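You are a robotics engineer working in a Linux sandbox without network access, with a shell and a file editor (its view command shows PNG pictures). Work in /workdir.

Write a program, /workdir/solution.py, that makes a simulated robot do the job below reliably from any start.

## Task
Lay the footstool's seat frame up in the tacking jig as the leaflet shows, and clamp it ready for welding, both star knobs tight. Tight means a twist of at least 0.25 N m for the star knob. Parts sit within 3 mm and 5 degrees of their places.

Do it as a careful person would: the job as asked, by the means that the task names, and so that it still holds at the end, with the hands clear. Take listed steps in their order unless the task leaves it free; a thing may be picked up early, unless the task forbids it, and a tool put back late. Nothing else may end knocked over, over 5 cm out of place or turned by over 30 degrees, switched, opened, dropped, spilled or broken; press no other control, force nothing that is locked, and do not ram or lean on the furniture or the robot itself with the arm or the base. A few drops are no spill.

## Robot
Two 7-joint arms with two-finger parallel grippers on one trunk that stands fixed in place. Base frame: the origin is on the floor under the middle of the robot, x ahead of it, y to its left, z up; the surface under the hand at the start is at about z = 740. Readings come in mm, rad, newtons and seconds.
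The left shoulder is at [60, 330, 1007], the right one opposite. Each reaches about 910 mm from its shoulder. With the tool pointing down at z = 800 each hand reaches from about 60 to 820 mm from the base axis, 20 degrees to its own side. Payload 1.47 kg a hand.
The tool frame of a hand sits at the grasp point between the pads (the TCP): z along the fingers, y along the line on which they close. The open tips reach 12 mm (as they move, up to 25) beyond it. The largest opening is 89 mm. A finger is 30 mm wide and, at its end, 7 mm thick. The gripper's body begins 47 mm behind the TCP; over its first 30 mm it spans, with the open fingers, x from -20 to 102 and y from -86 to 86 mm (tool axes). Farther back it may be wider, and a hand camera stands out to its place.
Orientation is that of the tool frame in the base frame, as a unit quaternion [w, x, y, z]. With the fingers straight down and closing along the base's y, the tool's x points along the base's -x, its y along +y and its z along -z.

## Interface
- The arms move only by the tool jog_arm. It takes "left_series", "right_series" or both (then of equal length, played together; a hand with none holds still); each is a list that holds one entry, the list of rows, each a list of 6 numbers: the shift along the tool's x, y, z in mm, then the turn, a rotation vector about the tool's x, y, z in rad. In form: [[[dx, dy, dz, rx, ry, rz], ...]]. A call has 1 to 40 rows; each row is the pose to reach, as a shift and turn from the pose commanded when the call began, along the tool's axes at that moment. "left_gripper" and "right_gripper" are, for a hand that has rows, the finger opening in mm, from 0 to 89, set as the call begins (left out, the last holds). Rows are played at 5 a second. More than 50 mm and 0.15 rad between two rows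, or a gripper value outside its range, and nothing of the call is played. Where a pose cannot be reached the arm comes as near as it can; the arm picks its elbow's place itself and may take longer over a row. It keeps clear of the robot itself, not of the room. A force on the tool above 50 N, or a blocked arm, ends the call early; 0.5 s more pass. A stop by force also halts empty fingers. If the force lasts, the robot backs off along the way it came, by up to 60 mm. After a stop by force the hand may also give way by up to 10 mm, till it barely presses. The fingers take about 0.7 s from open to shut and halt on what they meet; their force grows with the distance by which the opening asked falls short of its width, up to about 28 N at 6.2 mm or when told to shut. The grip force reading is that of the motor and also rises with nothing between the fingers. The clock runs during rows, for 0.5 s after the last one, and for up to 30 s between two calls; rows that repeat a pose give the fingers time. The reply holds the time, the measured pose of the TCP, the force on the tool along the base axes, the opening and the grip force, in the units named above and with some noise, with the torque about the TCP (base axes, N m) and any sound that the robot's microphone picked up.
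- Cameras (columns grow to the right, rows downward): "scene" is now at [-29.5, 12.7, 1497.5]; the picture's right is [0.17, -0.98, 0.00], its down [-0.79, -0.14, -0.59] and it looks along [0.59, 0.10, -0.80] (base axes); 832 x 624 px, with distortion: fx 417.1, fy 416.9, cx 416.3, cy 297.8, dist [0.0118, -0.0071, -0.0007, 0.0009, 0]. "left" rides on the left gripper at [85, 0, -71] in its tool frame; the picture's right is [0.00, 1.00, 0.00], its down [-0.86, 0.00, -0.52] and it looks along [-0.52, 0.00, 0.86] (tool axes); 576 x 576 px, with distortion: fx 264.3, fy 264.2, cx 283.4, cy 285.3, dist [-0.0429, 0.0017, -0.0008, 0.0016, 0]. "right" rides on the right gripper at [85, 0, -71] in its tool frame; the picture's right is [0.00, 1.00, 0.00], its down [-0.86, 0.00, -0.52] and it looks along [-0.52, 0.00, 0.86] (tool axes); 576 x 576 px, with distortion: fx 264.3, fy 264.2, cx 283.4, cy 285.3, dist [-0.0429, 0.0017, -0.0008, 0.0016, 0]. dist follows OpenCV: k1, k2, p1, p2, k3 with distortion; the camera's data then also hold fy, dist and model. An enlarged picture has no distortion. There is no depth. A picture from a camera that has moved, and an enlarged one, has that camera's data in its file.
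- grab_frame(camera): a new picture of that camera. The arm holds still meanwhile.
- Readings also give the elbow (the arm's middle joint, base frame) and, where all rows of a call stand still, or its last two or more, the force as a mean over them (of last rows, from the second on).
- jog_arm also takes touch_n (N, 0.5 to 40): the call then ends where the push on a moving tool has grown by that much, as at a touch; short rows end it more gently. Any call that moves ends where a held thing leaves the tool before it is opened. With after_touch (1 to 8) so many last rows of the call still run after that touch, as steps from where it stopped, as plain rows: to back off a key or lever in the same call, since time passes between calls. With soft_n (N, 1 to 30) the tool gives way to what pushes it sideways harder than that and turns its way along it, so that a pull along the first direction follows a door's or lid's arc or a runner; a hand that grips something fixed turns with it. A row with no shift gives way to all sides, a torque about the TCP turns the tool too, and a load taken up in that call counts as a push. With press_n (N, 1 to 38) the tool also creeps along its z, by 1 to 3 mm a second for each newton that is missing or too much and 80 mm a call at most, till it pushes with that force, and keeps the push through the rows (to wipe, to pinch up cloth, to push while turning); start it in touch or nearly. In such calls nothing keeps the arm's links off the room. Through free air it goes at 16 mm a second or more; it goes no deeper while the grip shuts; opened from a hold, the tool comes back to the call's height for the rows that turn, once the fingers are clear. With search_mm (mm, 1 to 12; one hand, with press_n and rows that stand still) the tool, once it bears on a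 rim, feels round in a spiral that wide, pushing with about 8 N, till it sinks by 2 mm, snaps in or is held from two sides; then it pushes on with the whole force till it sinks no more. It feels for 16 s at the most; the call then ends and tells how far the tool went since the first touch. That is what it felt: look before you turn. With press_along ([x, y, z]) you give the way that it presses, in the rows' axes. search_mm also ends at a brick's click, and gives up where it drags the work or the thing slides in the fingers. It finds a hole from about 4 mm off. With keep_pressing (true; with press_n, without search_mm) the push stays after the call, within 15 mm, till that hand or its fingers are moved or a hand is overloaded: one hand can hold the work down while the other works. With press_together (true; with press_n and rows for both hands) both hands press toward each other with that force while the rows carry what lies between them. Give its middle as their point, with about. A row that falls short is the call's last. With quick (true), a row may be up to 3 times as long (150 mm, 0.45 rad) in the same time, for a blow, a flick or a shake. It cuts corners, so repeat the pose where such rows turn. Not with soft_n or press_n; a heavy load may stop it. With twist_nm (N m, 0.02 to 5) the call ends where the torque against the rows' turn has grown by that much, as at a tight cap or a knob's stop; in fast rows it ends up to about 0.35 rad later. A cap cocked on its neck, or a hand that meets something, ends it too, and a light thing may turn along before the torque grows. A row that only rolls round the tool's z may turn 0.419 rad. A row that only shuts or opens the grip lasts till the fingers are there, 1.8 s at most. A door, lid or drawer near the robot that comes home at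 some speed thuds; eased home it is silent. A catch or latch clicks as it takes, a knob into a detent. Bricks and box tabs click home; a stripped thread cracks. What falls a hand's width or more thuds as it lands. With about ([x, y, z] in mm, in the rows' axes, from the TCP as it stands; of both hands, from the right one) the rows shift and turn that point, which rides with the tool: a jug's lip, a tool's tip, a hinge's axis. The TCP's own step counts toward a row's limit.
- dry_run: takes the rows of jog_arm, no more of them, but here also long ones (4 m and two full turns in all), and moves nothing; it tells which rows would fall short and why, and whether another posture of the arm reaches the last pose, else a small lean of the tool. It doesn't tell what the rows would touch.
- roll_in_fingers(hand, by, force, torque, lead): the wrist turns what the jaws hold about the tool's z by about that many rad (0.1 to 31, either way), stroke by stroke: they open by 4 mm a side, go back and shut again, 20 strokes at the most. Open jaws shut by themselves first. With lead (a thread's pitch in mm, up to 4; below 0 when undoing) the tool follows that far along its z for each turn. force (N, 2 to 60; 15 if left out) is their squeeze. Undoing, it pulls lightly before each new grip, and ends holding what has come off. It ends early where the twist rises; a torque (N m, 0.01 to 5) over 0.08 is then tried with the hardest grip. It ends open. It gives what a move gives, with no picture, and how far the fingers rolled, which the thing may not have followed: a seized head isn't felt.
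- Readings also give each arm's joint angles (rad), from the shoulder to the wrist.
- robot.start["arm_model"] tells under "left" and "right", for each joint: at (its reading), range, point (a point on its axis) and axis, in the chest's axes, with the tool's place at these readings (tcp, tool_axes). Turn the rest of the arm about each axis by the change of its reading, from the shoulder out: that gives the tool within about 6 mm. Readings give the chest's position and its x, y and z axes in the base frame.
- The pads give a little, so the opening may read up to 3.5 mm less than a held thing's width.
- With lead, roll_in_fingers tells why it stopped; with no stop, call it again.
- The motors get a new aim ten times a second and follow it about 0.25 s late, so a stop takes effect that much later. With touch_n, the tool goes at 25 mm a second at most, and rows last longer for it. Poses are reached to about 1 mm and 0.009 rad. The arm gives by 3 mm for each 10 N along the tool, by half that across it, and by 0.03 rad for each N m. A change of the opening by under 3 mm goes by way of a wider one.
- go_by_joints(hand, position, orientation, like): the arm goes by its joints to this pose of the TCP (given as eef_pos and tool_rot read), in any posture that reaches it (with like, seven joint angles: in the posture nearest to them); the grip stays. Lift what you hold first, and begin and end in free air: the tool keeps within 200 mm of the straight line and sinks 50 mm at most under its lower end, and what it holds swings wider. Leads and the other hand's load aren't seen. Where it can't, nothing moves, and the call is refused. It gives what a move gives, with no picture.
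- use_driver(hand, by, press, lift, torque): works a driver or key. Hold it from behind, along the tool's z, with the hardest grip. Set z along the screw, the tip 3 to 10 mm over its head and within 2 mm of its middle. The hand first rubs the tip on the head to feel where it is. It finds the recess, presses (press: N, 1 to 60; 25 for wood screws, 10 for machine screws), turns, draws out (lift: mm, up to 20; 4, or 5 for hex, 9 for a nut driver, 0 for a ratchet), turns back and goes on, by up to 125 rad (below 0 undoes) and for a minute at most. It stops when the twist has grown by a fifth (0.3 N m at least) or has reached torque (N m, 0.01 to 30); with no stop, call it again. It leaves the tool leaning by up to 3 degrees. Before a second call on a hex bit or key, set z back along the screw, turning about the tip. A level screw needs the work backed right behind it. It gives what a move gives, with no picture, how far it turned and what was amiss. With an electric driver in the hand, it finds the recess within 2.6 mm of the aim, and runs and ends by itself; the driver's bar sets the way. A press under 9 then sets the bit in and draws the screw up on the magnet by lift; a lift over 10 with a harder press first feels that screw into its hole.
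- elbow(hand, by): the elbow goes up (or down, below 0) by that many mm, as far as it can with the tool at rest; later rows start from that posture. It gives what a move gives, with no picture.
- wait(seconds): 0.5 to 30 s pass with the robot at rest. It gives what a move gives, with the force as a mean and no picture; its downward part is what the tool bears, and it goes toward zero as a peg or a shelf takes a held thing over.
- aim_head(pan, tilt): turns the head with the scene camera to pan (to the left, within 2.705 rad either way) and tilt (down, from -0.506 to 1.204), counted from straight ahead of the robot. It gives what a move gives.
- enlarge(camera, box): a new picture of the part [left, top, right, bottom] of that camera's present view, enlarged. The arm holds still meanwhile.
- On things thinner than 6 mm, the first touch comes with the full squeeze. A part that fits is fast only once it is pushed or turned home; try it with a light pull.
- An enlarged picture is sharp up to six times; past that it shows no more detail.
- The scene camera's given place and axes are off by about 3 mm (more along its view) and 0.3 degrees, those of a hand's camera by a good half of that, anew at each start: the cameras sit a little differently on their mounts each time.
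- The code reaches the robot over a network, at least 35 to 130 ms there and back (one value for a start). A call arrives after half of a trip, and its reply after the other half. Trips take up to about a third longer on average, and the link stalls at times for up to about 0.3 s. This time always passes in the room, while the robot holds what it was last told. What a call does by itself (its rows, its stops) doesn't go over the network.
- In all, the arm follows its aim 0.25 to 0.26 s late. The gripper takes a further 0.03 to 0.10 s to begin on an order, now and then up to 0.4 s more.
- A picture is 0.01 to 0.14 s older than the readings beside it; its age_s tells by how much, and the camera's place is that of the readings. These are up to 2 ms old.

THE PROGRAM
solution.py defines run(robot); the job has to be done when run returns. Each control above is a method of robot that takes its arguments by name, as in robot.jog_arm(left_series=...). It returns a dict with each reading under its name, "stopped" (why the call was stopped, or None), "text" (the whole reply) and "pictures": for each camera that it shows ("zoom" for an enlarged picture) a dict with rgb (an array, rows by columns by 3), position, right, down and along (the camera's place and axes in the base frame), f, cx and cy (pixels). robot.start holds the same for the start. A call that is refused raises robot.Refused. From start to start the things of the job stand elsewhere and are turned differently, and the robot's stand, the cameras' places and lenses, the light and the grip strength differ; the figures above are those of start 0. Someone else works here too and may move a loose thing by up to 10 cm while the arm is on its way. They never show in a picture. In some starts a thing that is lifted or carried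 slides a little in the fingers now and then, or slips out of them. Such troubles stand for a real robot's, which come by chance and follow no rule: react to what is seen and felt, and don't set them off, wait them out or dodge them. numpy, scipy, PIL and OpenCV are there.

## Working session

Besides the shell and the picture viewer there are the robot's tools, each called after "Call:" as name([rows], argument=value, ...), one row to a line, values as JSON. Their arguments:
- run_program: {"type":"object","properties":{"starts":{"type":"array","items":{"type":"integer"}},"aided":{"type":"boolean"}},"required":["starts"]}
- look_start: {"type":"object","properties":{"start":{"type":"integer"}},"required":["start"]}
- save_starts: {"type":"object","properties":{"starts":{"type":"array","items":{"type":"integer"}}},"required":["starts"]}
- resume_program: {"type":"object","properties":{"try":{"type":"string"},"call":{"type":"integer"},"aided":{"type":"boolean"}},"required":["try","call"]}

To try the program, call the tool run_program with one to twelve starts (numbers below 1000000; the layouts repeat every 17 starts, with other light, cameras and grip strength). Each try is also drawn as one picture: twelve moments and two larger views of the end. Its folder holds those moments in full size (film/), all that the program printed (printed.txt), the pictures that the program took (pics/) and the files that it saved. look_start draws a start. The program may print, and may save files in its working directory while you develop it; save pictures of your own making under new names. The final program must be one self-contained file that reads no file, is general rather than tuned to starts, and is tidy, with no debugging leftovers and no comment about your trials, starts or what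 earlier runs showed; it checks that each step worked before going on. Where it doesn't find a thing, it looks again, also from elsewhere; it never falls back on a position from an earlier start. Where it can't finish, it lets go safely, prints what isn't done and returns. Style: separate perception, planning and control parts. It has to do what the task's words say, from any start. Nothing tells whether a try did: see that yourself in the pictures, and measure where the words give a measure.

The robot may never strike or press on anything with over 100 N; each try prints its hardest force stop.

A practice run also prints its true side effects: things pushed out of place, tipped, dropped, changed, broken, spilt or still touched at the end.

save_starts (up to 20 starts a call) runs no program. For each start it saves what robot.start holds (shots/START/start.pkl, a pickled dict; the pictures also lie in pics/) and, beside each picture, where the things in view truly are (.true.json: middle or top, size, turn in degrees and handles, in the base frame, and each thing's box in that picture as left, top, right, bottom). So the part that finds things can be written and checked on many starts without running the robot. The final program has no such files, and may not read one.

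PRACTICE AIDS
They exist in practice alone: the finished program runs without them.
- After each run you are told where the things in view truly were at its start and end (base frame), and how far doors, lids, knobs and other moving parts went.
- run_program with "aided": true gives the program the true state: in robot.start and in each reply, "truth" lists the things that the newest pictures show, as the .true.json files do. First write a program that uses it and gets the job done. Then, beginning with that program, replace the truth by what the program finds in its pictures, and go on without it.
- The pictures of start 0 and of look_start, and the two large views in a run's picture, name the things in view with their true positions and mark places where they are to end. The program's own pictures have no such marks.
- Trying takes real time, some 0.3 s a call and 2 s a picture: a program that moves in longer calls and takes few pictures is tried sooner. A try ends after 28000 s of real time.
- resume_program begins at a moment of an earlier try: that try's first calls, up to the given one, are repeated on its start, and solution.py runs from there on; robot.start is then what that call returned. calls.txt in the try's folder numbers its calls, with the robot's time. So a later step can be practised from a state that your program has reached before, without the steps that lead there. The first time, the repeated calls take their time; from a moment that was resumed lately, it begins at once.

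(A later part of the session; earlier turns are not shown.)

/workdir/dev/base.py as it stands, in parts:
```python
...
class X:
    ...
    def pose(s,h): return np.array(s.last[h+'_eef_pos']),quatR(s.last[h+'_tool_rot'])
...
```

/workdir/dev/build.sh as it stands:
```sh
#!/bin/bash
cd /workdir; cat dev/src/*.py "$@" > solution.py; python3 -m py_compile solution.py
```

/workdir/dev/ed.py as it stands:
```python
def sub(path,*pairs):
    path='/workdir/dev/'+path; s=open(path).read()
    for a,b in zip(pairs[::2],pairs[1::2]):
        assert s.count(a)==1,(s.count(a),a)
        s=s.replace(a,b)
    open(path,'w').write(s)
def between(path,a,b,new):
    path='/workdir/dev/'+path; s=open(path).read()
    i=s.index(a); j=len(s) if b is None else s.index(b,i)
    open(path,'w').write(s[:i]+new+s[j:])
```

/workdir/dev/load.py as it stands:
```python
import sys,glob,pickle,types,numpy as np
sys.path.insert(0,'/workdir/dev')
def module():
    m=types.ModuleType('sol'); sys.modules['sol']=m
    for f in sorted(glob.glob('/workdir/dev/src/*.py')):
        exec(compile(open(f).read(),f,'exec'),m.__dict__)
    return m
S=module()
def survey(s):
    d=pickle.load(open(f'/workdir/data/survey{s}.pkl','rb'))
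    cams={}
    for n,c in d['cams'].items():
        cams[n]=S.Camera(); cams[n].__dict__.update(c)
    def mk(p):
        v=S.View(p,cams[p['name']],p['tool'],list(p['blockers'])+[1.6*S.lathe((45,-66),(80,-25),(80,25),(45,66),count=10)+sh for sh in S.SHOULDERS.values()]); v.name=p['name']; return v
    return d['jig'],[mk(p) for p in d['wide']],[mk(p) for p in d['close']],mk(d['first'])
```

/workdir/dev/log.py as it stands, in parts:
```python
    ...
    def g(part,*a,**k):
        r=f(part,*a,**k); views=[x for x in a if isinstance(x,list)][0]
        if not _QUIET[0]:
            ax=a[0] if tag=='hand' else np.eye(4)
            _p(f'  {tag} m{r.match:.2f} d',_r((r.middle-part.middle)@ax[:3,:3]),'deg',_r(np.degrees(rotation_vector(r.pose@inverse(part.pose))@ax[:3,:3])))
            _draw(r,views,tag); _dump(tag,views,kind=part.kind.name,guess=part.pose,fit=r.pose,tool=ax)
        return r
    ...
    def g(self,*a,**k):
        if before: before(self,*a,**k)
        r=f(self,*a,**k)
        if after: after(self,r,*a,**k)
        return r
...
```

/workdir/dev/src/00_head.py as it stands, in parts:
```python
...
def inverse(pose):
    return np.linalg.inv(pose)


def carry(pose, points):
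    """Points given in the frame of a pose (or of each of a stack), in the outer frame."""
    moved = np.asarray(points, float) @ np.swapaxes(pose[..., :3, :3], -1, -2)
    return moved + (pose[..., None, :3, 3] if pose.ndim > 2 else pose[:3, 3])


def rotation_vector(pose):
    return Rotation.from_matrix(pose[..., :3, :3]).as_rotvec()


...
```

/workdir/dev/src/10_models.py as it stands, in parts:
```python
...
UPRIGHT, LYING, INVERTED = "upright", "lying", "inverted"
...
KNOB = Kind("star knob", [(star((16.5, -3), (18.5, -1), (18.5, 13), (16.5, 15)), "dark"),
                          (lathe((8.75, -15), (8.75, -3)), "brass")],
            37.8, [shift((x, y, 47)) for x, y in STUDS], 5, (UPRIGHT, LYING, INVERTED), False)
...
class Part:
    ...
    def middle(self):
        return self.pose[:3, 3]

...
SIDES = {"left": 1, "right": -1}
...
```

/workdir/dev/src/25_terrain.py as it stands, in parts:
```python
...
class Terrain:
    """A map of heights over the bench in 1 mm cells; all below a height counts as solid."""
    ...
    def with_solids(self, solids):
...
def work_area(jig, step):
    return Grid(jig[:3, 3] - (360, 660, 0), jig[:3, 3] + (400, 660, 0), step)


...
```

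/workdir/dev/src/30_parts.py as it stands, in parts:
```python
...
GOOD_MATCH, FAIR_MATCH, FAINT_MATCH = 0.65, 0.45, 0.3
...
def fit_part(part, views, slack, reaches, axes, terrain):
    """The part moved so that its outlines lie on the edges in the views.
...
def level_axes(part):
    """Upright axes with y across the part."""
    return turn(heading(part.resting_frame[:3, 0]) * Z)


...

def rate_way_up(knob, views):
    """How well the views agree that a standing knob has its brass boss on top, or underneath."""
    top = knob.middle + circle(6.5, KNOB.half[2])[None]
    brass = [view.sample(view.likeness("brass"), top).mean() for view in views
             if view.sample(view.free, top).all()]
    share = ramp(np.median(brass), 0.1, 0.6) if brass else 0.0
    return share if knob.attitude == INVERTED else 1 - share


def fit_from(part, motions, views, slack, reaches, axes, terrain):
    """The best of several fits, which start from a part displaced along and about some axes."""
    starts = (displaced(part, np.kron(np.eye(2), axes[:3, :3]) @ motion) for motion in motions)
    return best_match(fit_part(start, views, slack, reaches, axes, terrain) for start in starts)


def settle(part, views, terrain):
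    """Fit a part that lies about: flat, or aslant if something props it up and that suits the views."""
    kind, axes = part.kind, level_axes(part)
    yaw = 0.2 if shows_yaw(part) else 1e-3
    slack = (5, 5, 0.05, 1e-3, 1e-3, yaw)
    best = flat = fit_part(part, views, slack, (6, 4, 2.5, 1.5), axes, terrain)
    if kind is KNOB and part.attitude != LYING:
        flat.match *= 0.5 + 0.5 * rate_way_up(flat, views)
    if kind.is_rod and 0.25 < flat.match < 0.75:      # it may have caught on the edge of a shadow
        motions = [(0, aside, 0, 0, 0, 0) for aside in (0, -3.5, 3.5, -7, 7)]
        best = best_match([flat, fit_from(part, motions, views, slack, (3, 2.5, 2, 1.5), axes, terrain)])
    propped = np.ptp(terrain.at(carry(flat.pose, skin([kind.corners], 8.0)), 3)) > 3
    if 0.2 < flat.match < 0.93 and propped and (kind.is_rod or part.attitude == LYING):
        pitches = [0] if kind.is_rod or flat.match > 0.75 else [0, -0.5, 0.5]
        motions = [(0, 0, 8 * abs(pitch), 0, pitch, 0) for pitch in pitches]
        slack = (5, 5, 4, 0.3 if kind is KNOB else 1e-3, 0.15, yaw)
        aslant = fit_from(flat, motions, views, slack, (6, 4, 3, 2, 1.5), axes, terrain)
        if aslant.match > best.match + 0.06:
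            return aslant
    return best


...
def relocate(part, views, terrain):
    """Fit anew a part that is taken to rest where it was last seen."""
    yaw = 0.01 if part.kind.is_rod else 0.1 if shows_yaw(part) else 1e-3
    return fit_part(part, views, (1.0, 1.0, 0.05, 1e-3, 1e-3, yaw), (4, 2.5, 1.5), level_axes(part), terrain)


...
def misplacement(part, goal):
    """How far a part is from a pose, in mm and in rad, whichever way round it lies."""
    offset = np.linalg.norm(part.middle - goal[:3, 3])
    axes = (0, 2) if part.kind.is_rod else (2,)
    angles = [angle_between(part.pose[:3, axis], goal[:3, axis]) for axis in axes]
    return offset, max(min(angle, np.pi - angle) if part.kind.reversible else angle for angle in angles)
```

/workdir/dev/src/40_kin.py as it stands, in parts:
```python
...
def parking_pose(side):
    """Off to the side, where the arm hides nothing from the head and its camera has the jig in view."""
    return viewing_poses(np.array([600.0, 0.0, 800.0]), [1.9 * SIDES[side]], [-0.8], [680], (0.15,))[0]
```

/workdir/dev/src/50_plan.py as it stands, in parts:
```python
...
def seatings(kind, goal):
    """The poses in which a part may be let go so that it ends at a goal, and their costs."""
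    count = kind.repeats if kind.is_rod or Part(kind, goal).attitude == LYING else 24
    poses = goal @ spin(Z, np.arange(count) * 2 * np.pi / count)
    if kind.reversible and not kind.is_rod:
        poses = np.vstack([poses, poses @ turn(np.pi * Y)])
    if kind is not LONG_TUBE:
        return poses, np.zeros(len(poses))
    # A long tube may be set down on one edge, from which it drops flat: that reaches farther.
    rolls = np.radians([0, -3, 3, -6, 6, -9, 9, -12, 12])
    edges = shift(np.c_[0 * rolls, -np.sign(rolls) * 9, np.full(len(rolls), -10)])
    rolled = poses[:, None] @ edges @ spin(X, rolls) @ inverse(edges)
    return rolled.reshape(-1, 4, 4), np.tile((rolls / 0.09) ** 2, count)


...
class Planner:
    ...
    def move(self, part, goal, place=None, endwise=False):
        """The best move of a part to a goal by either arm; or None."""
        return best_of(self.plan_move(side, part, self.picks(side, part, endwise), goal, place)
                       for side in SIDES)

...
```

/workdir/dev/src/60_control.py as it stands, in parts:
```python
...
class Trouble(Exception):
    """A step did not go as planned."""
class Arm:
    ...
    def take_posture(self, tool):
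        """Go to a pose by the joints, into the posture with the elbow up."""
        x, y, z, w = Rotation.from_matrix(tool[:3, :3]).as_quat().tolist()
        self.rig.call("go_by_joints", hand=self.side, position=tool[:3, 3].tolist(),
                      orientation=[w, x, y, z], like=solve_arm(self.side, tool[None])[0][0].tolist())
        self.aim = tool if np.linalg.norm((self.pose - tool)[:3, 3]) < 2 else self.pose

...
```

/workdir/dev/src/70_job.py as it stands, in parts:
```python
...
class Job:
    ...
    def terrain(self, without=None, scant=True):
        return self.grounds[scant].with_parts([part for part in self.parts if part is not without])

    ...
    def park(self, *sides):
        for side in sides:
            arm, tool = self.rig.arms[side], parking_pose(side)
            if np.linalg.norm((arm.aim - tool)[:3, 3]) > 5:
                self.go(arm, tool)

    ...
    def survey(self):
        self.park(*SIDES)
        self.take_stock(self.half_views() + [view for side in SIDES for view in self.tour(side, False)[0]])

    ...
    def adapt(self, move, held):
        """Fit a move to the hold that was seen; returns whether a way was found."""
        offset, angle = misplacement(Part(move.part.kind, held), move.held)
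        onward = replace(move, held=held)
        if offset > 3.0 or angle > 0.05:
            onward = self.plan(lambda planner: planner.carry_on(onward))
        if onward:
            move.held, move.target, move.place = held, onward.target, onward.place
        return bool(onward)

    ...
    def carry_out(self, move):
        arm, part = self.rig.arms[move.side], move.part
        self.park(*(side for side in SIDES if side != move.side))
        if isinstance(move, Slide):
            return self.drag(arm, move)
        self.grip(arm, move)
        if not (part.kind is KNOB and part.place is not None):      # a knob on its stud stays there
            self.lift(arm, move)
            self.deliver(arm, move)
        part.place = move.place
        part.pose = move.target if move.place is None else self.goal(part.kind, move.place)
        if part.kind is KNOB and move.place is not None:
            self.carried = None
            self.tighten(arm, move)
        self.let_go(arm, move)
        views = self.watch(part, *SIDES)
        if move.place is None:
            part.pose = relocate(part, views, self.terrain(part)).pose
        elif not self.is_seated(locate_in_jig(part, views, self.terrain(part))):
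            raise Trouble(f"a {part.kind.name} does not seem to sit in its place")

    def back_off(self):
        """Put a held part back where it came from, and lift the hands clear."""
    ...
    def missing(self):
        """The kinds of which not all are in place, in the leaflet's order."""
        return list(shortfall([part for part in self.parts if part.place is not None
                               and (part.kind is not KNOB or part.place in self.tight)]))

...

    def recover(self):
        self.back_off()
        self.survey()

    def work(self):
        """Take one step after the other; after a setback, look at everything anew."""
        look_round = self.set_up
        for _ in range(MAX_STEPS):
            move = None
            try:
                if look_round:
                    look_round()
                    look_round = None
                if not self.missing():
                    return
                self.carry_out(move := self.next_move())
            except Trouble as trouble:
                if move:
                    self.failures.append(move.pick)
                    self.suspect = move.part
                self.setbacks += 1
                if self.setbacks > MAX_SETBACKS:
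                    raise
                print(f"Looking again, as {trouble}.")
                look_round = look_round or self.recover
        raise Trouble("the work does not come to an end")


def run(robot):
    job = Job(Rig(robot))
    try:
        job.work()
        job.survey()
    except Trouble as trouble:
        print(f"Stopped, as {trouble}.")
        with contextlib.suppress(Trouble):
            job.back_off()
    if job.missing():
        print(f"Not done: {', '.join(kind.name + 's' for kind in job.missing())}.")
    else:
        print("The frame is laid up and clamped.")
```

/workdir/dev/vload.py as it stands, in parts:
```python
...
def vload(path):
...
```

View /tmp/a.png

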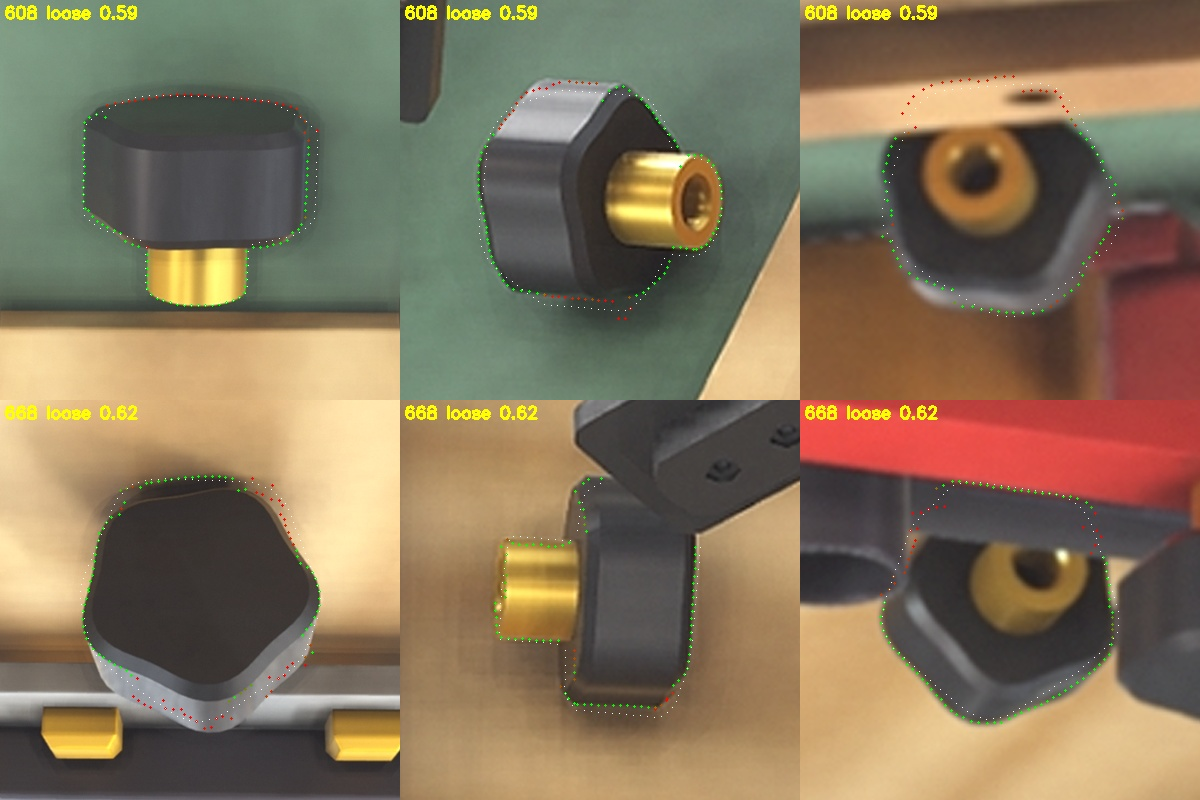

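```bash
cd /workdir && bash dev/build.sh && cd dev && cat > t40.py <<'E'
from vload import *
import glob,re
for lf in sorted(glob.glob('/workdir/runs/02[012]_*/log.txt')):
    L=open(lf).read().split('\n')
    for i,l in enumerate(L):
        if 'MOVE star knob lying' not in l: continue
        j=i+1
        while ' loose m' in L[j]: j+=1
        if j==i+1: continue
        n=int(L[j-1].split()[0][1:]); f=lf[:-7]+f'v{n:03d}_loose.pkl'
        try: d=vload(f)
        except Exception as e: print('none',f); continue
        V=d['views']; p=S.Part(S.KNOB,d['fit']); ax=S.level_axes(p); g=S.work_area(d['jig'],1.0)
        ter=S.Terrain(g,np.zeros(g.shape,np.float32)).with_solids([S.carry(d['jig'],x) for x in S.JIG_SOLIDS])
        a=S.relocate(p,V,ter)
        q=S.fit_from(p,[(0,0,0,s,0,0) for s in (0,-.42,.42)],V,(1,1,.5,.3,1e-3,.1),(4,2.5,1.5),ax,ter)
        sp=np.degrees(S.rotation_vector(q.pose@S.inverse(p.pose))@ax[:3,0])
        hand=next((x for x in L[j:j+4] if 'hand m' in x),'')
        print(f[14:-10],len(V),f'{a.match:.2f}>{q.match:.2f} spin {sp:.0f} z {q.middle[2]:.1f}',hand[-50:])
E
python3 t40.py
```

```text
020_start42/v630 1 0.70>0.99 spin 21 z 758.7 nd m0.96 d [0.7, -0.0, -2.3] deg [-19.2, 1.2, 3.3]
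020_start42/v650 1 0.76>0.72 spin 14 z 767.5 nd m0.88 d [-2.2, 0.0, 1.8] deg [-9.6, -2.4, -4.5]
020_start54/v474 1 0.79>0.87 spin -12 z 758.1 
020_start59/v065 3 0.56>0.97 spin 30 z 758.7 and m0.77 d [0.4, 0.1, -1.3] deg [-26.7, 0.7, 7.1]
020_start61/v463 1 0.69>0.75 spin -37 z 757.3 nd m0.68 d [0.4, -0.0, 0.1] deg [-11.4, 0.0, -5.3]
021_start71/v529 1 0.76>0.86 spin -12 z 758.0 d m0.80 d [0.0, -0.1, -0.8] deg [-12.1, 0.2, -2.1]
021_start71/v550 1 0.89>0.91 spin -6 z 767.6 hand m0.91 d [0.4, -0.0, -0.2] deg [3.9, 0.3, 2.7]
021_start76/v063 1 0.55>1.00 spin 29 z 758.6 nd m0.63 d [1.2, -0.1, -2.2] deg [-24.4, 0.8, 6.3]
021_start76/v634 1 0.84>0.99 spin -17 z 768.6 and m0.90 d [0.1, 0.1, -0.5] deg [15.8, 0.0, -0.0]
021_start76/v659 3 0.66>0.99 spin -5 z 769.7 
021_start76/v690 1 0.90>0.91 spin -4 z 767.9 hand m0.98 d [0.5, -0.0, -0.0] deg [3.0, 0.3, 2.2]
021_start79/v456 1 0.95>0.97 spin -9 z 757.9 and m0.64 d [0.4, -0.0, -0.5] deg [3.7, 0.0, -1.0]
021_start79/v477 1 1.00>1.00 spin -9 z 767.6  hand m0.85 d [0.4, 0.0, 0.2] deg [2.8, -0.0, 2.8]
022_start88/v449 1 0.75>0.83 spin -12 z 758.0 d m0.84 d [0.1, -0.0, -0.9] deg [-14.0, 0.2, -2.5]
022_start88/v470 3 -0.27>-0.23 spin 10 z 768.7 
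022_start88/v500 1 0.85>0.87 spin -15 z 767.6 hand m0.95 d [0.7, 0.1, -0.1] deg [10.4, 0.3, 6.0]
022_start93/v565 3 0.62>0.93 spin -27 z 758.4 nd m0.83 d [0.3, -0.1, -1.6] deg [25.7, 0.9, -6.9]
022_start93/v608 3 0.59>0.85 spin -24 z 758.3 d m0.62 d [0.3, -0.0, -0.5] deg [-20.0, 1.5, -9.4]
022_start93/v636 3 -0.20>-0.26 spin 1 z 768.5 
022_start93/v668 3 0.63>0.74 spin 12 z 769.4 nd m1.00 d [-1.4, -0.1, -0.6] deg [7.0, 0.2, -7.1]
022_start95/v402 1 0.65>0.99 spin 22 z 758.3 and m0.69 d [0.6, 0.0, -1.6] deg [-22.2, 1.3, 2.0]
022_start95/v421 1 0.92>1.00 spin 19 z 767.9 nd m0.95 d [0.1, -0.0, 0.2] deg [-5.9, -0.1, -5.9]
```

```bash
cd /workdir/dev && python3 - <<'E'
from ed import *
sub('src/30_parts.py',
'''def rate_way_up(''','''def shows_roll(part):
    return part.kind is KNOB and part.attitude == LYING


def rate_way_up(''',
'''    slack = (5, 5, 0.05, 1e-3, 1e-3, yaw)
    best = flat = fit_part(part, views, slack, (6, 4, 2.5, 1.5), axes, terrain)
''','''    rise, roll, spins = (0.7, 0.3, (0, -0.42, 0.42)) if shows_roll(part) else (0.05, 1e-3, (0,))
    slack, motions = (5, 5, rise, roll, 1e-3, yaw), [(0, 0, 0, angle, 0, 0) for angle in spins]
    best = flat = fit_from(part, motions, views, slack, (6, 4, 2.5, 1.5), axes, terrain)
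''',
'''        slack = (5, 5, 4, 0.3 if kind is KNOB else 1e-3, 0.15, yaw)
        aslant = fit_from(flat, motions, views, slack, (6, 4, 3, 2, 1.5), axes, terrain)
''','''        aslant = fit_from(flat, motions, views, (5, 5, 4, roll, 0.15, yaw), (6, 4, 3, 2, 1.5), axes, terrain)
''',
'''    return fit_part(part, views, (1.0, 1.0, 0.05, 1e-3, 1e-3, yaw), (4, 2.5, 1.5), level_axes(part), terrain)
''','''    rise, roll = (0.3, 0.2) if shows_roll(part) else (0.05, 1e-3)
    return fit_part(part, views, (1.0, 1.0, rise, roll, 1e-3, yaw), (4, 2.5, 1.5), level_axes(part), terrain)
''')
sub('src/50_plan.py',
'''    count = kind.repeats if kind.is_rod or Part(kind, goal).attitude == LYING else 24
''','''    count = kind.repeats if kind.is_rod else 24
''')
sub('src/70_job.py',
'''        offset, angle = misplacement(Part(move.part.kind, held), move.held)
        onward = replace(move, held=held)
        if offset > 3.0 or angle > 0.05:
''','''        change, onward = inverse(move.held) @ held, replace(move, held=held)
        if np.linalg.norm(change[:3, 3]) > 3.0 or np.linalg.norm(rotation_vector(change)) > 0.05:
''',
'''            part.pose = relocate(part, views, self.terrain(part)).pose
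        elif not''','''            seen = relocate(part, views, self.terrain(part))
            if seen.match < FAINT_MATCH:
                raise Trouble(f"a {part.kind.name} did not stay where it was set down")
            part.pose = seen.pose
        elif not''',
'''                if not self.missing():
                    return
''','''                if not self.missing():
                    return self.survey()
''',
'''        job.work()
        job.survey()
''','''        job.work()
''',
'''    def recover(self):
        self.back_off()
        self.survey()
''','''    def recover(self):
        self.back_off()
        self.park(*SIDES)
        for side, arm in self.rig.arms.items():
            with contextlib.suppress(Trouble):
                arm.take_posture(parking_pose(side))
        self.survey()
''')
E
cd /workdir && bash dev/build.sh && python3 dev/lint.py; grep -h "deg" runs/022_*/log.txt | grep " hand m" | wc -l; python3 - <<'E'
import glob,re,numpy as np
# how often would the full-angle rule re-plan, by kind
import collections
C=collections.Counter();T=collections.Counter()
for f in glob.glob('/workdir/runs/02[12]_*/log.txt'):
    for l in open(f):
        if m:=re.search(r'MOVE (\w+ \w+ \w+)',l): k=m.group(1)
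        if m:=re.search(r'hand m\S+ d (\[.*?\]) deg (\[.*?\])',l):
            T[k]+=1; C[k]+=np.linalg.norm(eval(m.group(2)))>2.86
print({k:(int(C[k]),T[k]) for k in T})
E
grep -h -A3 "MOVE star knob lying" runs/02[12]_*/log.txt | grep -c feel; grep -h -A9 "MOVE star knob lying" runs/02[012]_*/log.txt | grep -A1 "feel" | grep -v "^--" | cut -c1-110
```

```text
2318 lines; triple blank: 0
264
{'stop pin upright': (4, 89), 'stop pin lying': (4, 25), 'long tube upright': (0, 48), 'short tube upright': (0, 47), 'thin tube upright': (0, 71), 'leg socket upright': (0, 93), 'clamp bar upright': (1, 48), 'star knob upright': (1, 52), 'star knob lying': (20, 33), 'leg socket lying': (1, 7)}
0
[644 1472]   feel True err [-1.2, -0.3, 5.6] 3N
[648 1475]   loose m0.75 d [3.5, 0.6, 0.0] deg [0.0, 0.0, -2.2]
[663 1514]   feel True err [0.2, 0.1, 3.4] 3N
[667 1517]   loose m0.82 d [0.8, 0.2, -0.1] deg [-0.0, -0.0, 5.4]
[77 162]   feel True err [-0.5, -0.1, 7.7] 3N
[81 165]   loose m-0.56 d [2.7, 1.4, 0.0] deg [0.0, -0.0, 2.0]
[478 1053]   feel True err [1.0, -1.2, 3.2] 3N
[482 1056]   loose m0.76 d [1.5, -1.7, -0.1] deg [-0.0, -0.0, 0.5]
[543 1207]   feel True err [-0.4, 0.7, 4.8] 3N
[547 1210]   loose m0.88 d [-1.8, -1.2, 0.0] deg [0.0, -0.0, -0.3]
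[565 1252]   feel True err [0.6, 0.8, 3.7] 3N
[569 1255]   loose m0.82 d [-0.5, 0.9, -0.0] deg [0.0, -0.0, 1.2]
[80 165]   feel True err [0.6, 0.3, 8.9] 3N
[84 168]   loose m0.55 d [-0.9, 6.1, 0.0] deg [0.0, 0.0, -8.3]
[650 1427]   feel True err [0.5, -0.2, 5.3] 3N
[654 1430]   loose m0.77 d [-0.8, 0.8, 0.0] deg [-0.0, -0.0, 0.9]
[702 1551]   feel True err [-1.3, 1.1, 4.5] 3N
[706 1554]   loose m0.82 d [-1.6, 0.8, -0.0] deg [-0.0, -0.0, -0.4]
[470 1048]   feel True err [-0.7, 0.9, 5.1] 3N
[474 1051]   loose m0.86 d [-1.2, -0.8, 0.0] deg [0.0, 0.0, 0.5]
[492 1097]   feel True err [0.6, 0.9, 3.2] 3N
[496 1100]   loose m0.92 d [-0.4, 1.1, -0.0] deg [-0.0, 0.0, -3.5]
[461 1136]   feel True err [1.7, -0.2, 5.0] 3N
[465 1140]   loose m-0.48 d [2.4, -1.2, 0.0] deg [0.0, -0.0, -3.1]
[518 1278]   feel True err [-0.6, 0.1, 3.7] 3N
[522 1281]   loose m0.83 d [-1.1, 1.0, -0.0] deg [0.0, -0.0, -1.0]
[574 1310]   feel True err [1.3, -0.4, 1.8] 3N
[604 1378] STOCK 19 placed 18 jig [640.0, 89.93, 765.95] real 1793
[626 1427]   feel True err [-2.7, 0.5, 5.4] 3N
[630 1430]   loose m-0.33 d [1.3, 2.5, 0.0] deg [-0.0, -0.0, -3.9]
[680 1557]   feel True err [-0.4, -0.8, 4.8] 3N
[684 1560]   loose m0.99 d [-0.7, -1.7, 0.0] deg [0.0, -0.0, 0.3]
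[414 747]   feel True err [-1.6, 0.6, 10.3] 3N
[418 750]   loose m0.46 d [-1.6, 4.9, 0.0] deg [-0.0, -0.0, -2.8]
[440 797]   feel True err [-0.6, 0.4, 3.8] 3N
[444 800]   loose m0.96 d [-1.0, 0.8, -0.0] deg [0.0, 0.0, -1.0]
```

```bash
cd /workdir/dev && export OMP_NUM_THREADS=1 OPENBLAS_NUM_THREADS=1; (python3 t10.py 3 8; ROUTES=1 python3 t18.py 3 8) > a.txt 2>&1 & (python3 t10.py 10 11; ROUTES=1 python3 t18.py 10 11) > b.txt 2>&1; wait; cat a.txt b.txt | cut -c1-260; cd /workdir; bash dev/build.sh dev/log.py
```

```text
3 19 15s n19 std [0.64 0.35 0.38] worst short tube 0.89 thin [1.0, 0.99, 0.99] d 0.7 
8 19 13s n19 std [0.44 0.32 0.21] worst leg socket 0.93 thin [1.0, 1.0, 1.0] d 1.1 
3 58s knobL>NoneL r c5.3 11/10 | knobL>None r c2.2 35/55
8 69s pinL>NoneL l c6.4 15/15 | bar slide [-27.   4.] -17deg r c8.6 30 | bar slide [ 41. -25.] -30deg r c7.3 54 | bar slide [-57. -57.] 0deg r c5.2 43 | knobL>NoneL l c5.6 13/16 | knobL>None l c2.2 45/45
10 19 14s n19 std [0.13 0.2  0.21] worst leg socket 0.83 thin [1.0, 1.0, 0.99] d 0.9 
11 19 14s n19 std [0.44 0.26 0.19] worst star knob 0.88 thin [1.0, 1.0, 0.99] d 0.8 
10 47s long>1 r c5.6 30/31 | knobL>NoneL l c5.1 2/3 | knobL>None r c2.2 45/45 | knob>None r c2.2 30/30
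11 49s knobL>NoneL l c5.2 6/7 | knobL>None r c2.1 45/45
```

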